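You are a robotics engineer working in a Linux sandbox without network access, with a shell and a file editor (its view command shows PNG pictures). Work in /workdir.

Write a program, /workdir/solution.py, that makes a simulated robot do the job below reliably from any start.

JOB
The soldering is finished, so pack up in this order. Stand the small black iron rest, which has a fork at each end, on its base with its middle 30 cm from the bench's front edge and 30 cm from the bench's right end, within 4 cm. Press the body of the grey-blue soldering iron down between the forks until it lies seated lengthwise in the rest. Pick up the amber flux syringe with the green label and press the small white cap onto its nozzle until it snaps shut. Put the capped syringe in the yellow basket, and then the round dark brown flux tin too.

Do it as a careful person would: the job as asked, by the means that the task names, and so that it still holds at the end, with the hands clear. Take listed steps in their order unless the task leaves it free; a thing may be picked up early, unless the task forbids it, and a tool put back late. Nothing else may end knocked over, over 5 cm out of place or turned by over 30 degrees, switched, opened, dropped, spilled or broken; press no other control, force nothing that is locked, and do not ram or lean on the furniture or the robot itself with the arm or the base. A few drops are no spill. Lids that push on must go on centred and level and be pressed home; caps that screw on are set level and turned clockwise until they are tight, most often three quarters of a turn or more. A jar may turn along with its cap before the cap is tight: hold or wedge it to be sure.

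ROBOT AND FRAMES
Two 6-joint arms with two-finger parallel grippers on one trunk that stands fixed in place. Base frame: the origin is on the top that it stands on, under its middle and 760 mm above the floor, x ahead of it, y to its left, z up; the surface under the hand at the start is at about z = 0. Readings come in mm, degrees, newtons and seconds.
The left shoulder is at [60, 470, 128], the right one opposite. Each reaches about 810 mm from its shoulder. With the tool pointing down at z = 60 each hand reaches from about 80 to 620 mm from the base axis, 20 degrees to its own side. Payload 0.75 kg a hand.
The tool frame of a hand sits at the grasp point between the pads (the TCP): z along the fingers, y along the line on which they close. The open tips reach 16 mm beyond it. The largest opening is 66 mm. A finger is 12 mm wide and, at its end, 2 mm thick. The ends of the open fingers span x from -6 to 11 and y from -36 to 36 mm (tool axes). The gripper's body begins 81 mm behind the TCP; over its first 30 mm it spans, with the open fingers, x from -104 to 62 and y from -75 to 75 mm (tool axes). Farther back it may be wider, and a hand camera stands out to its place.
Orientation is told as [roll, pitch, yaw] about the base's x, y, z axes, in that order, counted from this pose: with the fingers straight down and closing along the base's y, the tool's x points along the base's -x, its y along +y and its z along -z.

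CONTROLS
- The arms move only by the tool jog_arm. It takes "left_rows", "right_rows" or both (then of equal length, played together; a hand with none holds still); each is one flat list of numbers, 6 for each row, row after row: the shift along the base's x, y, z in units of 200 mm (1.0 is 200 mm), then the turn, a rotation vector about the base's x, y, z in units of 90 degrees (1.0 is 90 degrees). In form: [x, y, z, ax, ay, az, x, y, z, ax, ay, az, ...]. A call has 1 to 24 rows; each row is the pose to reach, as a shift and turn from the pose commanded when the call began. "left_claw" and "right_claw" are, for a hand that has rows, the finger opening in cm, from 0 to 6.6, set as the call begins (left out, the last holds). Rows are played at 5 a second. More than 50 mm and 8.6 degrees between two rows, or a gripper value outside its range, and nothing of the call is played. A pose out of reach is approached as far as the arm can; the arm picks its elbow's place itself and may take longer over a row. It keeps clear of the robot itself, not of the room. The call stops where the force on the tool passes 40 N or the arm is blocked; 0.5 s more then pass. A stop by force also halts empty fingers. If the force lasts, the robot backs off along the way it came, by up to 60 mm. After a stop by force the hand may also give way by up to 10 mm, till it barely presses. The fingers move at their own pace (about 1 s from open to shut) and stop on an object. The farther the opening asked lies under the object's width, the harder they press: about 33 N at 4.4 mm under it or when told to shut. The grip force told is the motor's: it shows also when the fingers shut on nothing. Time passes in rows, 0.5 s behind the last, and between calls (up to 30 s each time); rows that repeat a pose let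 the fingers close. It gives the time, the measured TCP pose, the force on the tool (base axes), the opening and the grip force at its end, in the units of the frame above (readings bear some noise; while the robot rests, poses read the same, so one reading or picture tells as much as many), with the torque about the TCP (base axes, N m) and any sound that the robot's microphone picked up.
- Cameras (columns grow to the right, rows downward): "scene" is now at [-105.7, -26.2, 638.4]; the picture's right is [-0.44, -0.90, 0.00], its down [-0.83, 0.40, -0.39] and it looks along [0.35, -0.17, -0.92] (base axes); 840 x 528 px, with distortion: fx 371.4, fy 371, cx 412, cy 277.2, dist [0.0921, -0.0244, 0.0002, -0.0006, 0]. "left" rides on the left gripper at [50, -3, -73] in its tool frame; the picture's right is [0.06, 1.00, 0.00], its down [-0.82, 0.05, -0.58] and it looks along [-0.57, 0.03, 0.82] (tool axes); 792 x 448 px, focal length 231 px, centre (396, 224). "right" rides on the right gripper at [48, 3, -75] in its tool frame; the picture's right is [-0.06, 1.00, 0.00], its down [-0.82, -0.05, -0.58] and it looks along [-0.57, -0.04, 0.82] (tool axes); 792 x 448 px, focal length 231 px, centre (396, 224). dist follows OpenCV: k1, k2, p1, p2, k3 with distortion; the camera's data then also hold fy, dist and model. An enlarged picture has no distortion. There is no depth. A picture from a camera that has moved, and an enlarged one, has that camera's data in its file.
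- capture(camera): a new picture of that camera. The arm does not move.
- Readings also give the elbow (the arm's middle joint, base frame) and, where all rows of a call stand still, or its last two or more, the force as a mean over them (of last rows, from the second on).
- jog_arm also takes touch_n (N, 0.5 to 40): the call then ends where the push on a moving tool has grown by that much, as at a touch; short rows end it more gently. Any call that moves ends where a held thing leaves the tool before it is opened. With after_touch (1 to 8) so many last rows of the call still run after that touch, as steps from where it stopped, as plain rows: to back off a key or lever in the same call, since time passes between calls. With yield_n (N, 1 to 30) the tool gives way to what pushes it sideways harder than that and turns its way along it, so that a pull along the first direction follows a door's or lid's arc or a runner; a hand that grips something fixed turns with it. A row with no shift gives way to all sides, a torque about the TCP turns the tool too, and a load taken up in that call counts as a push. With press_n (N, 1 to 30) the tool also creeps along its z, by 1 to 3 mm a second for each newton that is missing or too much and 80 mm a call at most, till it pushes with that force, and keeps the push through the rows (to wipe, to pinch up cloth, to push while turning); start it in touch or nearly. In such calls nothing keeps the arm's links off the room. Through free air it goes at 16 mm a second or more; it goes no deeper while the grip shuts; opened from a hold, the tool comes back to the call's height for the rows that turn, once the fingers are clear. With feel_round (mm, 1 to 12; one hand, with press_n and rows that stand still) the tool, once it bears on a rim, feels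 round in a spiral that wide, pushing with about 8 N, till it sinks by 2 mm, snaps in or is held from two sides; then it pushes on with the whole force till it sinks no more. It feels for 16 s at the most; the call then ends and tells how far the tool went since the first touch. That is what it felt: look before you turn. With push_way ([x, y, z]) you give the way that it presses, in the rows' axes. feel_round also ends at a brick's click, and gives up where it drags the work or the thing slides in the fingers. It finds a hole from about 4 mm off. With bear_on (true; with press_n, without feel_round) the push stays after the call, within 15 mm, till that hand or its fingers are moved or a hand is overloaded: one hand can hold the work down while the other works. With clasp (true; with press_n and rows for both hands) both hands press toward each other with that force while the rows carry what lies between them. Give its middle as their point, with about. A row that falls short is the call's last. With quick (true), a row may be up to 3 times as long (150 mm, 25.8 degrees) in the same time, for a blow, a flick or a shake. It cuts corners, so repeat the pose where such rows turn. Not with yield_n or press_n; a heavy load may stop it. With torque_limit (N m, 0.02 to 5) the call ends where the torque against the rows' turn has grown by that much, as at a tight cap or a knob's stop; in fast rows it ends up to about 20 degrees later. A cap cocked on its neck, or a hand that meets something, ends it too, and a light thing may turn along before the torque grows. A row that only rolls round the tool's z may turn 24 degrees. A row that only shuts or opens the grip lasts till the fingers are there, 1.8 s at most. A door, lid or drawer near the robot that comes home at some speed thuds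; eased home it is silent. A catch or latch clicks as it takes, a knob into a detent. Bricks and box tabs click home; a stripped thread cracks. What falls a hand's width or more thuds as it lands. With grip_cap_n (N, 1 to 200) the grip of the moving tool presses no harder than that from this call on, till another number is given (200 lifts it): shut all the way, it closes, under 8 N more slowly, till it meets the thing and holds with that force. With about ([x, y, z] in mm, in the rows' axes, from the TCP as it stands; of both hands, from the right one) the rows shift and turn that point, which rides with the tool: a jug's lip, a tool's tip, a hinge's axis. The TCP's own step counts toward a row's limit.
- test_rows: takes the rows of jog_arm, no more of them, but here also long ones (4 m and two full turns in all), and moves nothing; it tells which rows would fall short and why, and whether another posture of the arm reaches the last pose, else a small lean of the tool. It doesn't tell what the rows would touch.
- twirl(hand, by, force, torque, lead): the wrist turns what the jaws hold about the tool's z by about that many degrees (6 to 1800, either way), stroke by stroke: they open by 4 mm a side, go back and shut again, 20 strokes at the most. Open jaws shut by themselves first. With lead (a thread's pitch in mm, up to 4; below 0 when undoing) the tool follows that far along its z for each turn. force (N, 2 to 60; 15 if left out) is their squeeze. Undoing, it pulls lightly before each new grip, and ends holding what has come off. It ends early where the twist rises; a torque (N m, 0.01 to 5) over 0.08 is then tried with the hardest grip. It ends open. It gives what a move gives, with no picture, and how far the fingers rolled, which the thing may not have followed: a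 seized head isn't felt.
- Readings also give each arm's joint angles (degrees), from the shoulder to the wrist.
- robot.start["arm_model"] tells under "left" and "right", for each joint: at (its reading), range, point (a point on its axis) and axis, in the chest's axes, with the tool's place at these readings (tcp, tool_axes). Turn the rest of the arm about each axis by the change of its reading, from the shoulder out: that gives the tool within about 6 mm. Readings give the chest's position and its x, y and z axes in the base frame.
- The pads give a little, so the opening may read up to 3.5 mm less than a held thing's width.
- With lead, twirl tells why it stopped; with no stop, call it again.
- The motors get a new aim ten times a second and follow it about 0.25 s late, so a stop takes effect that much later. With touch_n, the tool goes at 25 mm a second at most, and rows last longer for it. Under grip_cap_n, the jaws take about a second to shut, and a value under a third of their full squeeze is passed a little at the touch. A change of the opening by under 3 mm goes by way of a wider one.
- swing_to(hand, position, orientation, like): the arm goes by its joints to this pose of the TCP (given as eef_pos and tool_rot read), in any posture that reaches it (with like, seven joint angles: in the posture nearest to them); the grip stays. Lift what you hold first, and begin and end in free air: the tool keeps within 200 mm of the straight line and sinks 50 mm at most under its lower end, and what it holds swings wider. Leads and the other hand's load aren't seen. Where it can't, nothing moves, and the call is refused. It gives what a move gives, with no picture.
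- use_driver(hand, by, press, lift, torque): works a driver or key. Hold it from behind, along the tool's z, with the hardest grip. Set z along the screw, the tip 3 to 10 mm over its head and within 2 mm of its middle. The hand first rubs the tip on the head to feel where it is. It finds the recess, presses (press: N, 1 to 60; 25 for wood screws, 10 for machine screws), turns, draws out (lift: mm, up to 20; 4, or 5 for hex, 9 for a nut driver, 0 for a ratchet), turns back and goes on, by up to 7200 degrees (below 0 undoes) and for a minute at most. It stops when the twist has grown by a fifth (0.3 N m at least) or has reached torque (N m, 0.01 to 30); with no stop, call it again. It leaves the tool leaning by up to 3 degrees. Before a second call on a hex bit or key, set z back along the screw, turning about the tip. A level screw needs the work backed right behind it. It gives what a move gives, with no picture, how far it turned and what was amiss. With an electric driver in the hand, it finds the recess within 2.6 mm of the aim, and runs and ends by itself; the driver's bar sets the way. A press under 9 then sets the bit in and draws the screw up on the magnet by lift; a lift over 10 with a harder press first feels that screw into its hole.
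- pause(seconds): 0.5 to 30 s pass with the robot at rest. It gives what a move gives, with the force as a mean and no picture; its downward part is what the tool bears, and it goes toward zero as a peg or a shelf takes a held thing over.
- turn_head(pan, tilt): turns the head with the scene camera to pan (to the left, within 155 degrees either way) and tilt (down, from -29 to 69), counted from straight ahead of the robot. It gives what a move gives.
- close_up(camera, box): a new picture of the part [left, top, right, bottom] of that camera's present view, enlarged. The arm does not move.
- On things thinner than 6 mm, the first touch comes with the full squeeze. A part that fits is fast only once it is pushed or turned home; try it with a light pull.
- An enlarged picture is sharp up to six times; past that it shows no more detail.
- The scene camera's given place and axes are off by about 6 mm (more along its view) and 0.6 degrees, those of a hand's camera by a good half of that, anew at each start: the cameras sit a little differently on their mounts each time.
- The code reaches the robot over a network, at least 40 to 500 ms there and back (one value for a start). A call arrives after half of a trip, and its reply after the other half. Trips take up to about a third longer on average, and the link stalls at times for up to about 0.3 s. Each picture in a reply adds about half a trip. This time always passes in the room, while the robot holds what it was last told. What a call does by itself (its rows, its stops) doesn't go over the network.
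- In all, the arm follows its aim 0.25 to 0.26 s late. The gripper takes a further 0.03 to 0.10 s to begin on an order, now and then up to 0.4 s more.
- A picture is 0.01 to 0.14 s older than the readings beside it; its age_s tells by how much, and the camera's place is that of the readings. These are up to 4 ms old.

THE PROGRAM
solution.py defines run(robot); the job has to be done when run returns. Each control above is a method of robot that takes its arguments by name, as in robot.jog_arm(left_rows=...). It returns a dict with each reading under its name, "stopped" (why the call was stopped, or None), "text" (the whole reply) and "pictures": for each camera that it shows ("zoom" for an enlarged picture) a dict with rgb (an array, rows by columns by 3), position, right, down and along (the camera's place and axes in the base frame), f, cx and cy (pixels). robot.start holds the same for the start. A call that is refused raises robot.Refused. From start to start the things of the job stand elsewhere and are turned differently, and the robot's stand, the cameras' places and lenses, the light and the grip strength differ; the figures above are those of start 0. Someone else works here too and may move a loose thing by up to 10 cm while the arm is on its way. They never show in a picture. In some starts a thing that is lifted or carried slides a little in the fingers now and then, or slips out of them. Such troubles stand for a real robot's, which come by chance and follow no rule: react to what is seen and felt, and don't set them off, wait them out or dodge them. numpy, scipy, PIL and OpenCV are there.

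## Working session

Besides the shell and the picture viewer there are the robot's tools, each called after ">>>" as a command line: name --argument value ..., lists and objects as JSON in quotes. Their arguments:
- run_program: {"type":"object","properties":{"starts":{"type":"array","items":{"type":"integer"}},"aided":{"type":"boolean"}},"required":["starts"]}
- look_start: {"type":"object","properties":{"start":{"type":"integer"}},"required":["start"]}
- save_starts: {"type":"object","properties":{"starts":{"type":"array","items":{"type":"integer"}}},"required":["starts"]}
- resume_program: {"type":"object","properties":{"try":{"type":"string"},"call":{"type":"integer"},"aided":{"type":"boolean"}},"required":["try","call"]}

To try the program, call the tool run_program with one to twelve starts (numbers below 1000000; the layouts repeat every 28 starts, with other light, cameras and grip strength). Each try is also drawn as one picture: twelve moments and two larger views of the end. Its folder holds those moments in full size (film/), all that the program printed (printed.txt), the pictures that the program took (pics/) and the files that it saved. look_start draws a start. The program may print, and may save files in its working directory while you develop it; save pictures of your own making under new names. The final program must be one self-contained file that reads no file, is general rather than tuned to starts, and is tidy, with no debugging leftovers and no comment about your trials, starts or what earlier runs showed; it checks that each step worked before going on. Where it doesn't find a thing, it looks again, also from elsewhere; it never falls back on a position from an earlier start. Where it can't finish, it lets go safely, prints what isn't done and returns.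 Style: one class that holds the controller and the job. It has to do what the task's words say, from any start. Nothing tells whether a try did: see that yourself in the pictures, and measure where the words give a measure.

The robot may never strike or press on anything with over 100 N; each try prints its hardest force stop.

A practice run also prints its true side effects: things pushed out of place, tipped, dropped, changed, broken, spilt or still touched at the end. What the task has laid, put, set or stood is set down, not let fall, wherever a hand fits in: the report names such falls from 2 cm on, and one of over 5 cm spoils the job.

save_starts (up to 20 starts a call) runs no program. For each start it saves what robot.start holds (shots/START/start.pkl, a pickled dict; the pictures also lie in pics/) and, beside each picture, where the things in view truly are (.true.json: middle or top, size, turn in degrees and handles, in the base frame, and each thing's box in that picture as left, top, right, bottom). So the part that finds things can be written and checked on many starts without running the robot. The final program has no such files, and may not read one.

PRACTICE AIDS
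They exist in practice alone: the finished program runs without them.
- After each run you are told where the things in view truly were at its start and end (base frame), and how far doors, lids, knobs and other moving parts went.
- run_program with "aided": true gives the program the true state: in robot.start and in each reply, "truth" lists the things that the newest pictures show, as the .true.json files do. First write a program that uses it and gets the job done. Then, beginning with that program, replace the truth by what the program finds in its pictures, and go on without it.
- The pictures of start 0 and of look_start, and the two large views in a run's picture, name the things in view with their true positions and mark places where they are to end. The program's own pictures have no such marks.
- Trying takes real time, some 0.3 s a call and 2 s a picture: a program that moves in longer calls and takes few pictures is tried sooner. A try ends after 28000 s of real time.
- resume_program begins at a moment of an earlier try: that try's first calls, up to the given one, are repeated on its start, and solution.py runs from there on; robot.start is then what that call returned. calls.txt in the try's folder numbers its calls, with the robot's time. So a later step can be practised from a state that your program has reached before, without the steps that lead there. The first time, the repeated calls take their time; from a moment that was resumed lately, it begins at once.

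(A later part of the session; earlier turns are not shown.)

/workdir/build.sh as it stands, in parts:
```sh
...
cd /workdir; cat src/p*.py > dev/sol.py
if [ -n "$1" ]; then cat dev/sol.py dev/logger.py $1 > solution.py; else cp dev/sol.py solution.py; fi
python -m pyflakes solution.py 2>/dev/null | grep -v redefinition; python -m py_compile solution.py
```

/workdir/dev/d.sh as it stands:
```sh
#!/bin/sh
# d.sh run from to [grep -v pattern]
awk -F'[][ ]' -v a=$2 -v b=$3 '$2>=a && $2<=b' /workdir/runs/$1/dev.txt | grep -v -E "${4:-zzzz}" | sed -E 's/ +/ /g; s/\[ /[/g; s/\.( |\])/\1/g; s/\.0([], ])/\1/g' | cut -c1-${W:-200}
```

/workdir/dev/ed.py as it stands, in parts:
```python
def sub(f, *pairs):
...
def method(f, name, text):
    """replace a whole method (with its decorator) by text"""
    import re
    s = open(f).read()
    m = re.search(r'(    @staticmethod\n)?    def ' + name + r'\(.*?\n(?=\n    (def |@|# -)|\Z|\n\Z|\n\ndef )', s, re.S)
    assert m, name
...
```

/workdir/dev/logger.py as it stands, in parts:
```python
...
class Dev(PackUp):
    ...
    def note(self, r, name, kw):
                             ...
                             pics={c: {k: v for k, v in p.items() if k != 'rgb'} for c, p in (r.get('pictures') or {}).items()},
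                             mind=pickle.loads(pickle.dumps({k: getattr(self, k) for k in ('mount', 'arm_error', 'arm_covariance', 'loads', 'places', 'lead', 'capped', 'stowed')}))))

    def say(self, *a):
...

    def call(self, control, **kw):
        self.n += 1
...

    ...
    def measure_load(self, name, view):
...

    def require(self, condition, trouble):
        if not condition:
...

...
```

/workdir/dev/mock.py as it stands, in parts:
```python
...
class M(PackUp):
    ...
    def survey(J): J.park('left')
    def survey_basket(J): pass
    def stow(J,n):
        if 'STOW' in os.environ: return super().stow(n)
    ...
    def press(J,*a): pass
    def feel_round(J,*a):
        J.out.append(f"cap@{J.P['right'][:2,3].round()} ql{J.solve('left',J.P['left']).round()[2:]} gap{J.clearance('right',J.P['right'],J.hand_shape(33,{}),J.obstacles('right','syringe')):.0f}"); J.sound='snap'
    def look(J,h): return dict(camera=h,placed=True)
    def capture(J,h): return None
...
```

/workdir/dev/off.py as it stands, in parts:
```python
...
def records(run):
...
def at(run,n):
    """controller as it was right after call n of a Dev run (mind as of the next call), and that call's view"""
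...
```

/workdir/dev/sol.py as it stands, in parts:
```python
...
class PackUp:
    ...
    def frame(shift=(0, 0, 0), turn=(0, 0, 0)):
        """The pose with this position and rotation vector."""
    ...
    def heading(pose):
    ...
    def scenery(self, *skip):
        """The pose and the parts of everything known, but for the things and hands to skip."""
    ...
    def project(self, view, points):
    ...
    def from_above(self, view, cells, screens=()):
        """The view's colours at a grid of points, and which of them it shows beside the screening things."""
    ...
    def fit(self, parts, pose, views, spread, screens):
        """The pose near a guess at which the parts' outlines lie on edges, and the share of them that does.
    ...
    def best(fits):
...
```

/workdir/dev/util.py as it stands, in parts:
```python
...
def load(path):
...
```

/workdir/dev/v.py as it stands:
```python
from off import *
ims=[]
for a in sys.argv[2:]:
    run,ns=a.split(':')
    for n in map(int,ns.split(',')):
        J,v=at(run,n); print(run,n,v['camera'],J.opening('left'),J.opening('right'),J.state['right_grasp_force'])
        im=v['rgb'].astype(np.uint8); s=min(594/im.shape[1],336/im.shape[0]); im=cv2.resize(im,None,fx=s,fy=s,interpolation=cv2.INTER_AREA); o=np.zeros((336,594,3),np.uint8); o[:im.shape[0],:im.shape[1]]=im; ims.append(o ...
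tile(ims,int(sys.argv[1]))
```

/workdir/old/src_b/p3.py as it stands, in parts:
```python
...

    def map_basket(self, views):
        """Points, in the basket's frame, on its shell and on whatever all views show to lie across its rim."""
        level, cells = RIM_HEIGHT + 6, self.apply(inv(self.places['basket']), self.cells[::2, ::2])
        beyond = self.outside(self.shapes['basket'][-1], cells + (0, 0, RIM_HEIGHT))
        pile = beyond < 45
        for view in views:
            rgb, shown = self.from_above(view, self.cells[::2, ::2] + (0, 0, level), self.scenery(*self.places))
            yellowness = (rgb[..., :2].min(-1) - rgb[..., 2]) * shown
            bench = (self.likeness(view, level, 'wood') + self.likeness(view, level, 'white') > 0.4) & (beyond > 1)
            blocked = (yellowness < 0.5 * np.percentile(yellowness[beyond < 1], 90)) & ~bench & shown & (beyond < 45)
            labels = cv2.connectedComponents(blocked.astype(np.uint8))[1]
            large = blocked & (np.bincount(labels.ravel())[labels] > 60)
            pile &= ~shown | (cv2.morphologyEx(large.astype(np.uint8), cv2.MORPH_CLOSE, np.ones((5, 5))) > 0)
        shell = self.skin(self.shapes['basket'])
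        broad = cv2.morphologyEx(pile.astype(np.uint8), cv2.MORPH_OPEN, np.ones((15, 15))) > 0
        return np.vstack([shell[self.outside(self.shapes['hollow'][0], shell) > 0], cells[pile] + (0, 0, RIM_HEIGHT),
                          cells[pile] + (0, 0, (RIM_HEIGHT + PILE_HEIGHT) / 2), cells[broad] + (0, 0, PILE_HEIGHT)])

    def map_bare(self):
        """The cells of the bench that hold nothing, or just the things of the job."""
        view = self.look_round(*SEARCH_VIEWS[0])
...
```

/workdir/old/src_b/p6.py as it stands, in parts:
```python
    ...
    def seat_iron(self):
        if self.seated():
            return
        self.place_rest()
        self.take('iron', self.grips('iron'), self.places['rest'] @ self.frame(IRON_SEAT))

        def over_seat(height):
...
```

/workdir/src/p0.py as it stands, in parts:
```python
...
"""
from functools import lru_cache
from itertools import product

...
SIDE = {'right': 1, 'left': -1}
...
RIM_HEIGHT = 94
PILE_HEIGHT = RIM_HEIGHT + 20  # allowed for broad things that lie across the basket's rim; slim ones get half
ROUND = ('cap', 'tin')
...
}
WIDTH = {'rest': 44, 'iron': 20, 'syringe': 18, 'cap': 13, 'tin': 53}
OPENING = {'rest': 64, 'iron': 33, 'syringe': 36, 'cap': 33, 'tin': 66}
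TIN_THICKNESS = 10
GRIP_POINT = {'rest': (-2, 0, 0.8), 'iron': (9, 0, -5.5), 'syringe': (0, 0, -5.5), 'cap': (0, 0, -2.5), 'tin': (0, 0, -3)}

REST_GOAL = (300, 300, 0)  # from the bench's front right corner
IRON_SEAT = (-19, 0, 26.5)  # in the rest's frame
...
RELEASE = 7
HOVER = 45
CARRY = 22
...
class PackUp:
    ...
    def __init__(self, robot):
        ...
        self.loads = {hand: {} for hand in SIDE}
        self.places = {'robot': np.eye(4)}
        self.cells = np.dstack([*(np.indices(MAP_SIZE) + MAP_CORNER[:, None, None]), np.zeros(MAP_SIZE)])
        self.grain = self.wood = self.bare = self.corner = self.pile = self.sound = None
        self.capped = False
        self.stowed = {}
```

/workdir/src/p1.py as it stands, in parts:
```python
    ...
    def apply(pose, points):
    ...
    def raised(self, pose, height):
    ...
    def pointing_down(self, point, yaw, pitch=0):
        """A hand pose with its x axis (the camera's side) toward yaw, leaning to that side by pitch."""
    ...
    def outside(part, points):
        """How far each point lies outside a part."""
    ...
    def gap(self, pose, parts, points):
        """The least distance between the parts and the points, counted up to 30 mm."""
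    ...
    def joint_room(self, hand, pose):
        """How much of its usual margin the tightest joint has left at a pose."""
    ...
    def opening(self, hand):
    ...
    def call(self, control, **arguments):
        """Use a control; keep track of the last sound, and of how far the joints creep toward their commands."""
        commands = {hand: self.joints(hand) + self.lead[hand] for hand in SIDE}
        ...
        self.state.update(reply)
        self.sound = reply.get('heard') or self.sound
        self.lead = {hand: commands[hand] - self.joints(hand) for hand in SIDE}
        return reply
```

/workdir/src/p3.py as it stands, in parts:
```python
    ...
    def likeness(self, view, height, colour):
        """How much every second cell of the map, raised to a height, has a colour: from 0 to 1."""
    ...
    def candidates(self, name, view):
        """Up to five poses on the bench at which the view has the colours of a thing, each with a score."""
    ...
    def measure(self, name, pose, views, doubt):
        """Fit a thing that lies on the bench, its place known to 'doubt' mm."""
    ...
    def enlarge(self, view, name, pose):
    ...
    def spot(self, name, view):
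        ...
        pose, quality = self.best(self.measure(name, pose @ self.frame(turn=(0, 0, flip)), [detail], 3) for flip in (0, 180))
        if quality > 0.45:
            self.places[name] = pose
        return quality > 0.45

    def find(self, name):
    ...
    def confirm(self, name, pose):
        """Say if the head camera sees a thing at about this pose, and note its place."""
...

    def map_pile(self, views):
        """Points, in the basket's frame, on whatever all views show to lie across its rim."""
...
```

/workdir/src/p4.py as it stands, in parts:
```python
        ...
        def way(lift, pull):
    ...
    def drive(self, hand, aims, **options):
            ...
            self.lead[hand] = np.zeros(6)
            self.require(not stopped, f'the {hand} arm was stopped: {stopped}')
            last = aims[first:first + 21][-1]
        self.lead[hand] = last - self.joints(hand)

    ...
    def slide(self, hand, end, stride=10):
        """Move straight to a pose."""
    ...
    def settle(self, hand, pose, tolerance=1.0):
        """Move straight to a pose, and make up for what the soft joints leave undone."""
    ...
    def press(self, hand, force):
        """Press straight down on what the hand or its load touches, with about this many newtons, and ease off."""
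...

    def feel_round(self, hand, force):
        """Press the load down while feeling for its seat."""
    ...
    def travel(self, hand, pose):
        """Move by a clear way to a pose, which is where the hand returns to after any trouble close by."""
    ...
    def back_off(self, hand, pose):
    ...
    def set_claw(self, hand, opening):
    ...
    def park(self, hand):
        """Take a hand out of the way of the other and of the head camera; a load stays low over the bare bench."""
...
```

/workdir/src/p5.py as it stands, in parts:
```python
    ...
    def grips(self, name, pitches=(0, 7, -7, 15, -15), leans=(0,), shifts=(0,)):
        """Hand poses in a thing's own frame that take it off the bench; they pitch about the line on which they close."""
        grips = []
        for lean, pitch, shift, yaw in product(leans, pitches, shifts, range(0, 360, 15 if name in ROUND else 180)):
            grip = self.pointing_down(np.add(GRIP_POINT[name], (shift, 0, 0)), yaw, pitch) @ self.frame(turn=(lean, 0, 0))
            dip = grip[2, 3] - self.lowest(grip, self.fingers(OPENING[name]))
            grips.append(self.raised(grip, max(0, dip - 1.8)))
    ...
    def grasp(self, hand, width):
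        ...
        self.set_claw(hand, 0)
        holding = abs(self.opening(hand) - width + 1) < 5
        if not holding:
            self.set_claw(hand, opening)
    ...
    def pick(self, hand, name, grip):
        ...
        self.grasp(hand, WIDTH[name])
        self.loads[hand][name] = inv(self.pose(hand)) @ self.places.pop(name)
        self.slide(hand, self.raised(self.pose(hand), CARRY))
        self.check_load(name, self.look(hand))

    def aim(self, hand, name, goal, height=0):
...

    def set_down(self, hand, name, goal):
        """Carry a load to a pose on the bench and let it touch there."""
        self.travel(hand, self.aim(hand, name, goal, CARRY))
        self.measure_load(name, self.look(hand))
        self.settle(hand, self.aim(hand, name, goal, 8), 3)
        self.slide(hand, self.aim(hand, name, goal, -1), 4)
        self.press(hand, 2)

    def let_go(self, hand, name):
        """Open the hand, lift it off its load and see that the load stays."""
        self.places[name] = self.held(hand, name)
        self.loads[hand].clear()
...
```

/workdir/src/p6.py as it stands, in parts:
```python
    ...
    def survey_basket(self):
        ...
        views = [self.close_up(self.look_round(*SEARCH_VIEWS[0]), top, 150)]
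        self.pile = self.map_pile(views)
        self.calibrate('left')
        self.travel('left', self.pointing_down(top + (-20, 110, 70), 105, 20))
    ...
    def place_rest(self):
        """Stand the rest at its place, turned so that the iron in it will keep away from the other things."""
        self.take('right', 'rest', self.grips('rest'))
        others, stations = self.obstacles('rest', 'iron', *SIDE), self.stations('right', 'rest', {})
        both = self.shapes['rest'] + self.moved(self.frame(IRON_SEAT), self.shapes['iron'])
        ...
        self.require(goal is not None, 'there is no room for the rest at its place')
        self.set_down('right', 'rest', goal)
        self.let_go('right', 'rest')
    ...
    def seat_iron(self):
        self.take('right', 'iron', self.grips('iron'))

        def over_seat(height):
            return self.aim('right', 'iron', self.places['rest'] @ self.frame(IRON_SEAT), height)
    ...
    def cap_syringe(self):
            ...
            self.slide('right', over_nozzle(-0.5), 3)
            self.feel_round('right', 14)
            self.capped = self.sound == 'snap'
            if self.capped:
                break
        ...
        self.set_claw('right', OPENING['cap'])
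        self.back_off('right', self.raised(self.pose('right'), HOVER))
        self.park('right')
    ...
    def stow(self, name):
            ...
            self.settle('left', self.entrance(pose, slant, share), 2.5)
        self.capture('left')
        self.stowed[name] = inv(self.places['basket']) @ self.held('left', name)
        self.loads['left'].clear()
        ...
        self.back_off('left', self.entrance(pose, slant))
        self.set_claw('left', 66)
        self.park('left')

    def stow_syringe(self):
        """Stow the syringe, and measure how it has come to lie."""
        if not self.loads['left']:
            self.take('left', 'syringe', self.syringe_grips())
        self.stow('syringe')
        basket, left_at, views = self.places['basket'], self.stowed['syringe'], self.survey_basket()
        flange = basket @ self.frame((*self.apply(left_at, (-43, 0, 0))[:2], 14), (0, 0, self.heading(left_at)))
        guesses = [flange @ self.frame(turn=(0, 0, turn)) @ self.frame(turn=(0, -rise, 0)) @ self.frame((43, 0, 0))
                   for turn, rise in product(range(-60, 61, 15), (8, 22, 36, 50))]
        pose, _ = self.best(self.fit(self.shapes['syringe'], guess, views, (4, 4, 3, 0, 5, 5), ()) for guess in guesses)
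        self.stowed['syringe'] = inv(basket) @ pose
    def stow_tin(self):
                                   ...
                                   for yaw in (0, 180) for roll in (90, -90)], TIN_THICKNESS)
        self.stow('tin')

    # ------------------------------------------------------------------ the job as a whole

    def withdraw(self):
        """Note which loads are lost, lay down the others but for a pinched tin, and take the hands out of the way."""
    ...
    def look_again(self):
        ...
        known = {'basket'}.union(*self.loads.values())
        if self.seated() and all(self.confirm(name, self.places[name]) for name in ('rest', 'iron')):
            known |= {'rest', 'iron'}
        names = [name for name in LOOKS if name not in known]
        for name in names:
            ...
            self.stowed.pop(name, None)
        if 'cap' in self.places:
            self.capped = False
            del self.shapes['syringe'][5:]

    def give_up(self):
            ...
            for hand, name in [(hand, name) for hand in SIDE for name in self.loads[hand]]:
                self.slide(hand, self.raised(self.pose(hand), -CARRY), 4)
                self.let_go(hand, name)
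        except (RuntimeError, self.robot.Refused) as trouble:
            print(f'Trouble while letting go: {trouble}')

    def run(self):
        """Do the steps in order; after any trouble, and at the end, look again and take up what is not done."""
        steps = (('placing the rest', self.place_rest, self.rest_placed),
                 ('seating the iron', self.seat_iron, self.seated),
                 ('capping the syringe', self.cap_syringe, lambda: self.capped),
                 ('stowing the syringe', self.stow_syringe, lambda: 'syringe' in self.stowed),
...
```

```bash
cd /workdir && grep -h "confirm" runs/022*/dev.txt | cut -c1-130 | sed -E 's/ +/ /g'; W=170 dev/d.sh 022_start54 0 80 'slide|travel|claw' | grep -E "rest" | head; grep -h -o "heard[^']*" runs/0*/dev.txt | sort | uniq -c
```

```text
[194 t469] fit confirm True rest q (0.74,) at [ 242. -224. -4.] moved [ 2.2 -1.1 -0. -0. -0. -0.2] err [ 3.6 -1.9 -3.6] til
[196 t469] fit confirm True iron q (0.82,) at [ 231. -207. 24.] moved [ 1.8 -1.6 -0. 0. 0. 0.2] err [ 2.4 -0.9 -3. ] til
[228 t550] fit confirm True rest q (0.74,) at [ 242. -224. -4.] moved [-0. -0. 0. -0. -0. -0.] err [ 3.6 -1.9 -3.6] tilt 0
[230 t550] fit confirm True iron q (0.81,) at [ 231. -207. 24.] moved [ 0. -0. -0. -0. -0. -0.] err [ 2.4 -0.9 -3. ] tilt 0
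[263 t633] fit confirm True rest q (0.73,) at [ 242. -224. -4.] moved [ 0. -0. 0. -0. -0. -0.] err [ 3.7 -2. -3.6] tilt 0
[265 t633] fit confirm True iron q (0.81,) at [ 231. -207. 24.] moved [ 0. -0. -0. 0. 0. 0.] err [ 2.5 -0.9 -3. ] tilt 0
[297 t715] fit confirm True rest q (0.74,) at [ 242. -224. -4.] moved [-0. 0. 0. -0. -0. -0.] err [ 3.7 -2. -3.6] tilt 0
[299 t715] fit confirm True iron q (0.81,) at [ 231. -207. 24.] moved [ 0. -0. -0. -0. -0. -0.] err [ 2.5 -0.9 -3. ] tilt 0
[337 t808] fit confirm True rest q (0.74,) at [ 242. -224. -4.] moved [-0. -0. 0. -0. -0. -0.] err [ 3.7 -2. -3.6] tilt 0
[339 t808] fit confirm True iron q (0.81,) at [ 231. -207. 24.] moved [ 0. -0. -0. -0. -0. -0.] err [ 2.5 -0.9 -3. ] tilt 0
[377 t899] fit confirm True rest q (0.74,) at [ 242. -224. -4.] moved [ 0.1 -0.1 -0. -0. -0. -0.1] err [ 3.8 -2.1 -3.6] til
[379 t899] fit confirm True iron q (0.82,) at [ 231. -207. 24.] moved [ 0. -0. -0. 0. 0. 0.] err [ 2.5 -0.9 -3. ] tilt 0
[412 t981] fit confirm True rest q (0.74,) at [ 242. -224. -4.] moved [-0.1 0.2 -0. 0. 0. 0. ] err [ 3.7 -1.9 -3.6] til
[414 t981] fit confirm True iron q (0.81,) at [ 231. -207. 24.] moved [ 0. -0. -0. -0. -0. -0.] err [ 2.5 -0.9 -3. ] tilt 0
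[446 t1063] fit confirm True rest q (0.74,) at [ 242. -224. -4.] moved [ 0.1 -0.1 0. -0. -0. -0. ] err [ 3.7 -2. -3.6] ti
[448 t1063] fit confirm True iron q (0.81,) at [ 231. -207. 24.] moved [ 0. 0. -0. 0. 0. 0.] err [ 2.5 -0.9 -3. ] tilt 0
[480 t1145] fit confirm True rest q (0.73,) at [ 242. -224. -4.] moved [-0.1 0.1 -0. 0. 0. 0. ] err [ 3.7 -1.9 -3.6] ti
[482 t1145] fit confirm True iron q (0.81,) at [ 231. -207. 24.] moved [-0. 0. 0. -0. -0. -0.] err [ 2.5 -0.9 -3. ] tilt 0
[252 t572] fit confirm True rest q (0.66,) at [ 156. -200. -2.] moved [ 1.4 -0.6 -0. -0. -0. -0.4] err [ 0.6 -1.8 -2.2] til
[254 t572] fit confirm True iron q (0.76,) at [ 153. -182. 24.] moved [ 1.1 -1.6 -0. 0. -0. 0.2] err [ 0.1 -1.2 -2.7] til
[198 t388] fit confirm True rest q (0.82,) at [ 251. -207. -0.] moved [ 0.5 -0.4 0. 0. -0. -0.1] err [ 1.4 -1.4 -0.3] til
[200 t388] fit confirm True iron q (0.85,) at [ 233. -215. 24.] moved [ 2.3 -0.4 -0. -0. -0. -0.2] err [ 1.9 -2.4 -3.1] til
[214 t455] fit confirm True rest q (0.82,) at [ 188. -272. 0.] moved [ 0.2 -0.1 0. -0. 0. 0.1] err [0.3 0.3 0.1] tilt 0
[216 t455] fit confirm True iron q (0.72,) at [ 184. -291. 24.] moved [ 1.5 -0.1 -0. -0. -0. -0.4] err [ 1. -0.5 -3. ] til
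[248 t520] fit confirm True rest q (0.82,) at [ 188. -272. 0.] moved [-0. -0. 0. 0. -0. -0.] err [0.3 0.3 0.1] tilt 0
[250 t520] fit confirm True iron q (0.73,) at [ 184. -291. 24.] moved [ 0.1 0.4 -0. 0. 0. 0. ] err [ 1.1 -0.1 -3. ] til
[282 t587] fit confirm True rest q (0.83,) at [ 188. -272. 0.] moved [-0. 0. -0. 0. -0. -0.] err [0.3 0.3 0.1] tilt 0
[284 t587] fit confirm True iron q (0.76,) at [ 184. -291. 24.] moved [-0.1 -0.2 0. 0. 0. 0. ] err [ 1. -0.3 -3. ] til
[316 t654] fit confirm True rest q (0.83,) at [ 188. -272. 0.] moved [-0. 0. -0. 0. -0. -0.] err [0.3 0.3 0.1] tilt 0
[318 t654] fit confirm True iron q (0.73,) at [ 184. -291. 24.] moved [ 0. 0. -0. 0. 0. 0.] err [ 1. -0.3 -3. ] tilt 0
[350 t722] fit confirm True rest q (0.83,) at [ 188. -272. 0.] moved [-0. -0. 0. 0. -0. -0.] err [0.3 0.3 0.1] tilt 0
[352 t722] fit confirm True iron q (0.76,) at [ 184. -291. 24.] moved [ 0. -0. -0. 0. 0. 0.] err [ 1. -0.3 -3. ] tilt 0
[384 t789] fit confirm True rest q (0.83,) at [ 188. -272. 0.] moved [-0.1 0. -0. 0. -0. -0.1] err [0.2 0.3 0.1] tilt 0
[386 t789] fit confirm True iron q (0.73,) at [ 184. -291. 24.] moved [ 0. 0.2 -0. -0. -0. -0. ] err [ 1.1 -0.1 -3. ] til
[424 t864] fit confirm True rest q (0.83,) at [ 188. -272. 0.] moved [ 0.1 0. 0. -0. 0. 0.1] err [0.3 0.3 0.1] tilt 0
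[426 t864] fit confirm True iron q (0.74,) at [ 184. -291. 24.] moved [-0.1 -0.2 0. 0. 0. 0. ] err [ 1. -0.3 -3. ] til
[464 t938] fit confirm True rest q (0.82,) at [ 188. -272. 0.] moved [-0. -0. 0. 0. -0. -0.] err [0.3 0.3 0.1] tilt 0
[466 t938] fit confirm True iron q (0.75,) at [ 184. -291. 24.] moved [ 0.1 0.2 -0. 0. 0. 0. ] err [ 1.1 -0.1 -3. ] til
[498 t1005] fit confirm True rest q (0.83,) at [ 188. -272. 0.] moved [-0. -0. 0. 0. -0. -0.] err [0.3 0.3 0.1] tilt 0
[500 t1005] fit confirm True iron q (0.74,) at [ 184. -291. 24.] moved [-0.1 -0.2 0. 0. 0. 0. ] err [ 1. -0.3 -3. ] ti
[205 t456] fit confirm True rest q (0.62,) at [ 191. -273. -4.] moved [ 2.1 -2.2 -0. 0. 0. -0.2] err [-2.3 8.6 -4.3] til
[207 t456] fit confirm True iron q (0.85,) at [ 204. -293. 21.] moved [ 4. -6.5 -0. 0. 0. -0.4] err [ 4.3 -3. -6. ] til
[17 t11] fit spot True rest q (0.62, 0.68, 0.68) at [252 -112 0] err [1.3 12 0 ] tilt 0
[37 t53] fit place rest q (0.72,) at [252 -112 0] moved [-0.6 0.1 0.3 -0.1 -0 0.2] err [0.7 12.1 0.3] tilt 0
[40 t58] fit place rest q (0.69,) at [252 -112 0] moved [0 0 0.1 0.1 -0.1 -0 ] err [0.7 12.1 0.4] tilt 0
[44 t65] fit load rest q (0.75,) at [253 -112 20] moved [1.1 -0.4 0.2 0.1 -0.2 0 ] err [1 11.6 0.7] tilt 0
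[48 t74] fit load rest q (0.73,) at [185 -271 23] moved [-0.6 -0.2 0 -0.3 0.5 -0.2] err [-4.3 10 0.1] tilt 1
[55 t87] fit place rest q (0.69,) at [188 -271 0] moved [0.5 -0.2 0.2 -0.1 -0 0.1] err [-4.7 10.6 0.1] tilt 0
[69 t114] fit place rest q (0.79,) at [189 -271 -4] moved [0.2 0.5 -3.9 0.1 -0.1 -0.2] err [-4.5 11 -3.7] tilt 0
[74 t123] fit place rest q (0.74,) at [189 -271 -4] moved [0.1 -0.1 -0.6 -0 0.1 0.5] err [-4.4 10.9 -4.3] tilt 0
      1 heard: pop
     12 heard: snap
      1 heard: thud
```

```bash
cd /workdir && cat > dev/t30.py <<'EOF'
from off import *
for run in sorted(glob.glob('runs/022*')+glob.glob('runs/019*')):
    log=pickle.load(open(run+'/log.pkl','rb')); out=[]
    for line in open(run+'/dev.txt'):
        if ('fit spot True rest' in line or 'fit place rest' in line) and len(out)<4:
            n=int(line[1:].split()[0])
            try: J,v=at(run[5:],n)
            except Exception as e: continue
            t=[t for t in log[n]['truth'] or [] if t['name']=='soldering iron rest']
            if not t or 'rest' not in J.places: continue
            p=J.places['rest']
            if norm(p[:2,3]-t[0]['centre'][:2])>8 : p=p@J.frame((-12,0,0),(0,0,180))
            q=[J.fit(J.shapes['rest'],g,[v],(2,2,0,0,0,2),J.scenery('rest'))[1] for g in (p,p@J.frame((-12,0,0),(0,0,180)),p@J.frame(turn=(0,0,180)))]
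            out.append(f"{v['camera'][0]}{np.round(q,2)} d{(J.heading(p)-t[0]['yaw']+90)%360-90:.0f}")
    print(run[5:],*out)
EOF
python dev/t30.py 2>&1 | cut -c1-200
```

```text
019_start0
019_start11
019_start2
019_start5
022_start32 s[0.72 0.61 0.33] d0 r[0.74 0.65 0.51] d0 r[0.73 0.63 0.49] d0 r[0.71 0.63 0.5 ] d-0
022_start33 s[0.77 0.65 0.38] d0 r[0.78 0.69 0.5 ] d0 r[0.8  0.69 0.52] d0 r[0.7  0.63 0.48] d0
022_start39 s[0.74 0.63 0.42] d-0 r[0.73 0.65 0.41] d-0 r[0.7  0.65 0.37] d-0 s[0.73 0.63 0.39] d0
022_start41 s[0.77 0.67 0.35] d-0 r[0.78 0.68 0.55] d0 r[0.77 0.68 0.53] d0 s[0.77 0.67 0.37] d0
022_start42 s[0.74 0.63 0.48] d-0 r[0.77 0.67 0.5 ] d-0 r[0.71 0.61 0.45] d-0
022_start45 s[0.79 0.69 0.48] d0 r[0.76 0.64 0.42] d0 r[0.72 0.61 0.44] d0 r[0.72 0.63 0.47] d0
022_start48 s[0.79 0.71 0.47] d0 r[0.71 0.61 0.48] d0 r[0.75 0.67 0.48] d0 r[0.73 0.64 0.48] d-0
022_start54 s[0.74 0.68 0.41] d-0 r[0.77 0.72 0.58] d-0 r[0.73 0.69 0.47] d-0 r[0.74 0.69 0.5 ] d0
```

```bash
cd /workdir && cp -r src old/src_d && cat > dev/t31.py <<'EOF'
from off import *
for s in (41,54,39):
    R=records(f'runs/022_start{s}')
    print(s,[(r['i'],r['cam'][0]+'z'*r['zoom']) for r in R if r['i']>125 and (r['cam']=='left' or r['zoom'])][:24])
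EOF
python dev/t31.py
```

```text
41 [(134, 'l'), (138, 'l'), (140, 'l'), (145, 'sz'), (147, 'l'), (171, 'l'), (182, 'l'), (186, 'l'), (188, 'l'), (196, 'sz'), (198, 'sz'), (200, 'sz'), (214, 'sz'), (217, 'sz'), (220, 'sz')]
54 [(126, 'lz'), (139, 'l'), (143, 'l'), (145, 'l'), (150, 'sz'), (152, 'l'), (175, 'l'), (188, 'l'), (193, 'l'), (195, 'l'), (203, 'sz'), (205, 'sz'), (207, 'sz'), (223, 'sz')]
39 [(126, 'l'), (131, 'l'), (143, 'rz'), (144, 'l'), (145, 'lz'), (158, 'l'), (162, 'l'), (164, 'l'), (169, 'sz'), (171, 'l'), (179, 'l'), (181, 'l'), (185, 'l'), (192, 'l'), (199, 'l'), (220, 'l'), (236, 'l'), (240, 'l'), (242, 'l'), (250, 'sz'), (252, 'sz'), (254, 'sz'), (262, 'sz')]
```

```bash
cd /workdir; python dev/v.py 3 022_start41:145,147,188,196 022_start54:152,203 >/dev/null
```

```text
(no output)
```

View /workdir/pics/a.jpg

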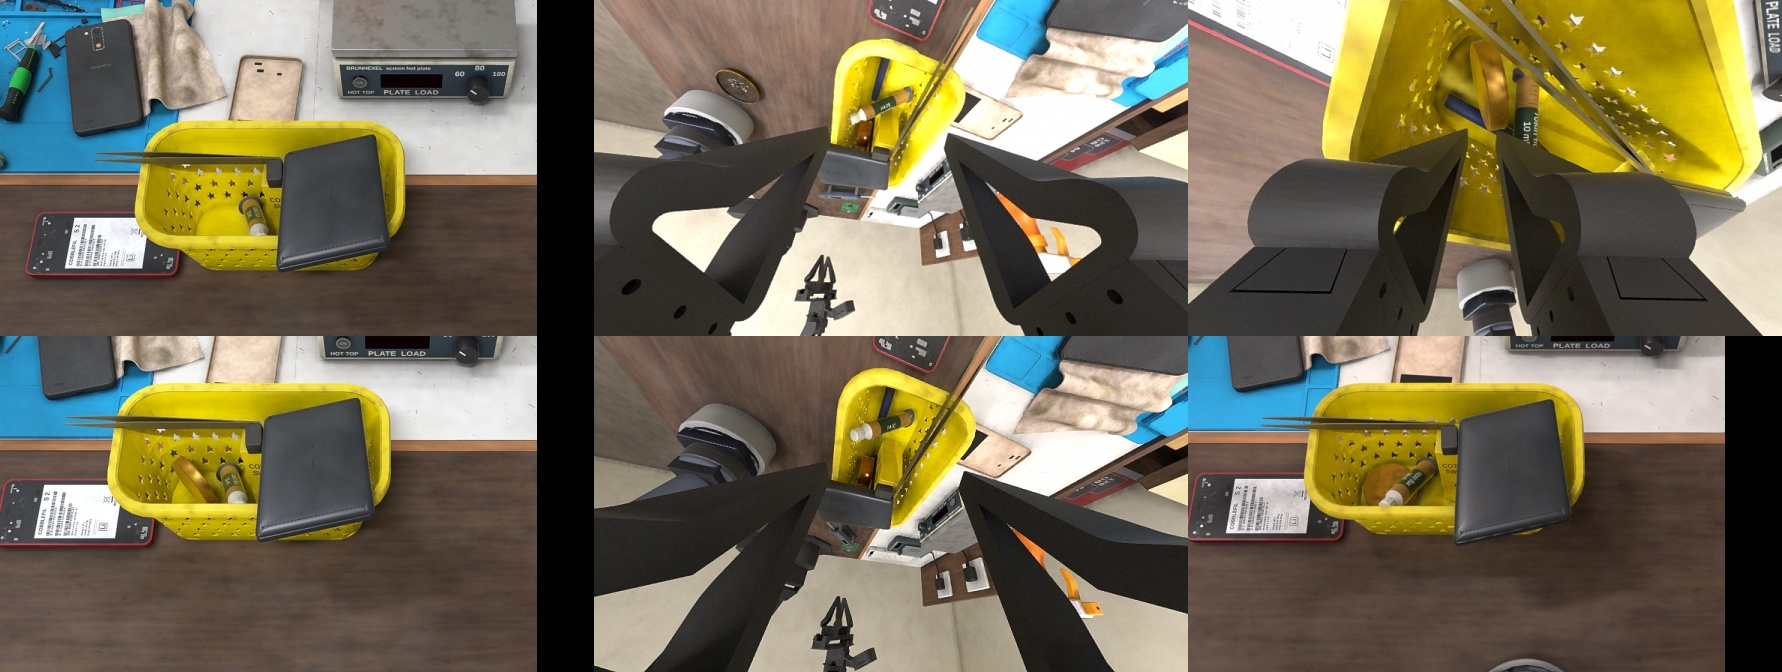

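```bash
cd /workdir && cat > dev/x.py <<'EOF'
from ed import *
sub('src/p0.py',
("from functools import lru_cache\n", "import re\nfrom functools import lru_cache\n"),
("""WIDTH = {'rest': 44, 'iron': 20, 'syringe': 18, 'cap': 13, 'tin': 53}
OPENING = {'rest': 64, 'iron': 33, 'syringe': 36, 'cap': 33, 'tin': 66}
TIN_THICKNESS = 10
GRIP_POINT = {'rest': (-2, 0, 0.8), 'iron': (9, 0, -5.5), 'syringe': (0, 0, -5.5), 'cap': (0, 0, -2.5), 'tin': (0, 0, -3)}
""",
"""# The share of a thing's outline that has to lie on edges for the thing to count as found.
LEAST_FIT = {'basket': 0.35, 'syringe': 0.4, 'rest': 0.45, 'iron': 0.5, 'tin': 0.5, 'cap': 0.6}

# Where the fingertips take a thing off the bench, in its own frame: the choices of x, the z, and the choices of yaw.
GRIPS = {
    'rest': ((34, -46), 6.5, (90, 270)),
    'iron': ((9,), -5.5, (0, 180)),
    'syringe': ((0,), -5.5, (0, 180)),
    'cap': ((0,), -3.5, range(0, 360, 15)),
    'tin': ((0,), -3.8, range(0, 360, 15)),
}
WIDTH = {'rest': 8, 'iron': 20, 'syringe': 18, 'cap': 13, 'tin': 53}
OPENING = {'rest': 28, 'iron': 33, 'syringe': 36, 'cap': 33, 'tin': 66}
TIN_THICKNESS = 10
"""),
("""        self.grain = self.wood = self.bare = self.corner = self.pile = self.sound = None
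        self.capped = False
""", """        self.grain = self.wood = self.bare = self.corner = self.pile = self.cap_sound = None
        self.capped = False
        self.filling = 0
"""),
("""        self.places = {'robot'""", """        self.gripped = {}
        self.dropped = set()
        self.places = {'robot'"""),
)
sub('src/p1.py',
("keep track of the last sound, and", "keep track of the cap's last sound, and"),
("""        self.sound = reply.get('heard') or self.sound
""", """        self.cap_sound = [self.cap_sound, *re.findall('snap|pop', str(reply.get('heard')))][-1]
"""),
("""    def call(self, control""", """    def slipped(self, hand):
        \"\"\"Say if a hand's fingers have moved since they took its load.\"\"\"
        return bool(self.loads[hand]) and abs(self.opening(hand) - self.gripped[hand]) > 3.5

    def call(self, control"""),
)
method('src/p3.py','spot','''
    def measure_either_way(self, name, pose, view, doubt):
        """Fit a thing as it is guessed and end for end; the rest may be mistaken about its plate or about its forks."""
        flips = [self.frame((x, 0, 0), (0, 0, 180)) for x in ((0, -12) if name == 'rest' else (0,))]
        return self.best(self.measure(name, pose @ flip, [view], doubt) for flip in (np.eye(4), *flips))

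    def spot(self, name, view):
        """Say if a new view shows a thing on the bench, and note its place."""
        fits = [(*self.measure_either_way(name, pose, view, 4), score) for pose, score in self.candidates(name, view)
                if all(self.gap(place, parts, pose[None, :3, 3]) > 2 for place, parts in self.scenery(name))]
        for pose, *_ in sorted(fits, key=lambda found: -found[1] - found[2])[:2]:
            pose, quality = self.measure_either_way(name, pose, self.enlarge(view, name, pose), 3)
            if quality > LEAST_FIT[name]:
                self.places[name] = pose
                return True
        return False
''')
sub('src/p3.py',
("""        if quality > 0.45:
            self.places[name] = pose
        return quality > 0.45
""","""        if quality > LEAST_FIT[name]:
            self.places[name] = pose
        return quality > LEAST_FIT[name]
"""))
method('src/p3.py','map_pile','''
    def map_basket(self, views):
        """Note how much of the basket's yellow is covered, and points on whatever all views show to lie across its rim."""
        level, cells = RIM_HEIGHT + 6, self.apply(inv(self.places['basket']), self.cells[::2, ::2]) * (1, 1, 0)
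        beyond = self.outside(self.shapes['basket'][-1], cells + (0, 0, RIM_HEIGHT))
        inside = self.outside(self.shapes['hollow'][0], cells + (0, 0, RIM_HEIGHT)) < -5
        pile, self.filling = beyond < 45, 0
        for view in views:
            rgb, shown = self.from_above(view, self.cells[::2, ::2] + (0, 0, level), self.scenery(*self.places))
            yellowness = (rgb[..., :2].min(-1) - rgb[..., 2]) * shown
            bench = (self.likeness(view, level, 'wood') + self.likeness(view, level, 'white') > 0.4) & (beyond > 1)
            blocked = (yellowness < 0.5 * np.percentile(yellowness[beyond < 1], 90)) & ~bench & shown & (beyond < 45)
            labels = cv2.connectedComponents(blocked.astype(np.uint8))[1]
            large = blocked & (np.bincount(labels.ravel())[labels] > 60)
            pile &= ~shown | (cv2.morphologyEx(large.astype(np.uint8), cv2.MORPH_CLOSE, np.ones((5, 5))) > 0)
            self.filling += large[inside].mean() / len(views)
        broad = cv2.morphologyEx(pile.astype(np.uint8), cv2.MORPH_OPEN, np.ones((15, 15))) > 0
        self.pile = np.vstack([cells[pile] + (0, 0, RIM_HEIGHT), cells[pile] + (0, 0, (RIM_HEIGHT + PILE_HEIGHT) / 2),
                               cells[broad] + (0, 0, PILE_HEIGHT)])
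''')
sub('src/p4.py',
("""            self.require(not stopped, f'the {hand} arm was stopped: {stopped}')
""","""            self.require(not stopped, f'the {hand} arm was stopped: {stopped}')
            self.require(not self.slipped(hand), f'the load of the {hand} hand has slipped')
"""))
method('src/p4.py','feel_round','''
    def feel(self, hand, force, **options):
        """Let the hand creep forward till it presses with this force."""
        self.call('jog_arm', **{f'{hand}_rows': [0] * 36}, press_n=force, **options)
        self.lead[hand] = np.zeros(6)
''')
sub('src/p5.py',
("""        grips = []
        for lean, pitch, shift, yaw in product(leans, pitches, shifts, range(0, 360, 15 if name in ROUND else 180)):
            grip = self.pointing_down(np.add(GRIP_POINT[name], (shift, 0, 0)), yaw, pitch) @ self.frame(turn=(lean, 0, 0))
""","""        grips, (xs, z, yaws) = [], GRIPS[name]
        for lean, pitch, shift, x, yaw in product(leans, pitches, shifts, xs, yaws):
            grip = self.pointing_down((x + shift, 0, z), yaw, pitch) @ self.frame(turn=(lean, 0, 0))
"""),
("""        holding = abs(self.opening(hand) - width + 1) < 5
""","""        self.gripped[hand] = self.opening(hand)
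        holding = abs(self.gripped[hand] - width + 1) < 4.5
"""),
("""        self.loads[hand][name] = inv(self.pose(hand)) @ self.places.pop(name)
""","""        self.loads[hand][name] = inv(self.pose(hand)) @ self.places.pop(name)
        self.dropped.discard(name)
"""))
method('src/p5.py','set_down','''
    def set_down(self, hand, name, goal):
        """Carry a load to a pose on the bench and let it touch there; by feel, if it is not seen how it lies in the hand."""
        self.travel(hand, self.aim(hand, name, goal, CARRY))
        if self.measure_load(name, self.look(hand)):
            self.settle(hand, self.aim(hand, name, goal, 8), 3)
            self.slide(hand, self.aim(hand, name, goal, -1), 4)
            self.press(hand, 2)
        else:
            self.feel(hand, 2, push_way=[0, 0, -1])
''')
sub('src/p6.py',
("""        self.pile = self.map_pile(views)
        self.calibrate('left')""","""        self.map_basket(views)
        self.calibrate('left')"""),
("""        self.pile = self.map_pile(views)
        self.park""","""        self.map_basket(views)
        self.park"""),
("""        self.sound = None
""","""        self.cap_sound = None
"""),
("""            self.feel_round('right', 14)
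            self.capped = self.sound == 'snap'
""","""            self.feel('right', 14, feel_round=4)
            self.capped = self.cap_sound == 'snap'
"""),
("""        self.take('right', 'rest', self.grips('rest'))
""","""        if self.seated():
            self.take('right', 'iron', self.grips('iron'))
            self.lay_aside('right')
        self.take('right', 'rest', self.grips('rest'))
"""),
("""        self.take('right', 'iron', self.grips('iron'))

""","""        \"\"\"Line the iron up over the forks and press it down between them.\"\"\"
        seat = self.places['rest'] @ self.frame(IRON_SEAT)
        self.take('right', 'iron', [grip for grip in self.grips('iron') if self.joint_room('right', seat @ grip) > 0.4])

"""),
("""        self.capture('left')
        self.stowed""","""        self.stowed"""),
("""        self.capture('left')
        self.back_off""","""        self.back_off"""),
("""        self.set_claw('left', 66)
        self.park('left')
""","""        self.set_claw('left', 66)

    def check_stowed(self, name):
        \"\"\"See that more lies in the basket than before, and measure how the syringe has come to lie there.\"\"\"
        basket, left_at, filling, views = self.places['basket'], self.stowed[name], self.filling, self.survey_basket()
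        if name == 'syringe':
            flange = basket @ self.frame((*self.apply(left_at, (-43, 0, 0))[:2], 14), (0, 0, self.heading(left_at)))
            guesses = [flange @ self.frame(turn=(0, 0, turn)) @ self.frame(turn=(0, -rise, 0)) @ self.frame((43, 0, 0))
                       for turn, rise in product(range(-60, 61, 15), (8, 22, 36, 50))]
            pose, _ = self.best(self.fit(self.shapes[name], guess, views, (4, 4, 3, 0, 5, 5), ()) for guess in guesses)
            self.stowed[name] = inv(basket) @ pose
        self.require(self.filling > filling + 0.01, f'the {name} is not seen in the basket')
"""),
("""        self.stow('tin')
""","""        self.stow('tin')
        self.check_stowed('tin')
"""),
("""        if self.seated() and all(self.confirm(name, self.places[name]) for name in ('rest', 'iron')):
            known |= {'rest', 'iron'}
""","""        if self.seated() or ('iron' in self.dropped and 'rest' in self.places):
            iron = self.places.pop('iron', self.places['rest'] @ self.frame(IRON_SEAT))
            if self.confirm('iron', iron) and self.confirm('rest', self.places['rest']):
                known |= {'rest', 'iron'}
        if self.capped and self.cap_sound == 'snap':
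            known.add('cap')
        else:
            self.capped = False
            del self.shapes['syringe'][5:]
"""),
("""        if 'cap' in self.places:
            self.capped = False
            del self.shapes['syringe'][5:]
""",""),
("""        steps = (('placing the rest', self.place_rest, self.rest_placed),
                 ('seating the iron', self.seat_iron, self.seated),
""","""        steps = (('placing the rest', self.place_rest, lambda: self.rest_placed() and 'rest' not in self.dropped),
                 ('seating the iron', self.seat_iron, lambda: self.seated() and 'iron' not in self.dropped),
"""),
("""            except (RuntimeError, self.robot.Refused) as trouble:
                print(f'Looking""","""            except Exception as trouble:
                print(f'Looking"""),
("""        except (RuntimeError, self.robot.Refused) as trouble:
            print(f'Trouble""","""        except Exception as trouble:
            print(f'Trouble"""),
("""                self.slide(hand, self.raised(self.pose(hand), -CARRY), 4)
""","""                self.feel(hand, 2, push_way=[0, 0, -1])
"""),
)
method('src/p6.py','stow_syringe','''
    def stow_syringe(self):
        if not self.loads['left']:
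            self.take('left', 'syringe', self.syringe_grips())
        self.stow('syringe')
        self.check_stowed('syringe')
''')
method('src/p6.py','withdraw','''
    def shed(self, hand):
        """Free the fingers of a load that has slipped, and note if it has fallen into the basket."""
        name, grip = self.loads[hand].popitem()
        pose = inv(self.places['basket']) @ self.pose(hand) @ grip
        if self.outside(self.shapes['hollow'][0], np.r_[pose[:2, 3], RIM_HEIGHT]) < 0:
            self.stowed[name] = pose
        self.dropped.add(name)
        self.set_claw(hand, self.gripped[hand] + RELEASE)
        self.retreat.setdefault(hand, self.raised(self.pose(hand), HOVER))

    def withdraw(self):
        """Back off, lay down the loads but for a pinched tin, and take the hands out of the way."""
        for hand in SIDE:
            if self.slipped(hand):
                self.shed(hand)
            if hand in self.retreat:
                self.back_off(hand, self.retreat[hand])
        for hand in sorted(SIDE, key=lambda hand: len(self.loads[hand])):
            if 'tin' not in self.loads[hand] or self.opening(hand) > 2 * TIN_THICKNESS:
                self.lay_aside(hand)
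            self.park(hand)
''')
sub('dev/mock.py',("def feel_round(J,*a):","def feel(J,*a,**k):"),("J.sound='snap'","J.cap_sound='snap'"),("    def survey_basket(J): pass\n","    def check_stowed(J,n): J.park('left')\n"))
sub('dev/logger.py',("'capped', 'stowed')","'capped', 'stowed', 'gripped', 'dropped', 'cap_sound', 'filling')"),
("    def require(self","""    def map_basket(self, views):
        super().map_basket(views)
        self.say('  filling', len(views), round(self.filling, 3))

    def require(self"""))
EOF
python dev/x.py && ./build.sh dev/full.py && cat > dev/t32.py <<'EOF'
from off import *
for s in (41,54,39,33,45,32,48):
    run=f'022_start{s}'; R=records('runs/'+run); out=[]; z=None
    for r in R:
        if r['zoom'] and r['cam']=='scene' or r['cam']=='left' and not r['zoom']:
            m=r['mind']
            if 'basket' not in m['places']: continue
            b=m['places']['basket'][:3,3]
            if r['cam']=='left':
                if norm(np.array(r['state']['left_eef_pos'])-b-(-20,110,200))>30: continue
            J,v=at(run,r['i'])
            if r['zoom']:
                if norm(J.project(v,b+(0,0,60))/v['rgb'].shape[1::-1]-.5)>.15: continue
            J.map_basket([v]); out.append(f"{r['i']}{r['cam'][0]}:{J.filling:.3f}")
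    print(s,*out[:8])
EOF
python dev/t32.py
```

```text
41 26s:0.459 30l:0.573 48s:0.459 145s:0.481 147l:0.601 196s:0.500
54 26s:0.484 30l:0.618 150s:0.481 152l:0.617 203s:0.581
39 26s:0.448 30l:0.576 48s:0.450 169s:0.498 171l:0.621 250s:0.562
33 26s:0.502 30l:0.625 188s:0.475
45 26s:0.503 30l:0.617 176s:0.477
32 26s:0.454 30l:0.576 142s:0.477 144l:0.618 192s:0.512 226s:0.510 261s:0.511 295s:0.512
48 26s:0.459 30l:0.600 163s:0.494 165l:0.639 212s:0.553 246s:0.553 280s:0.549 314s:0.547
```

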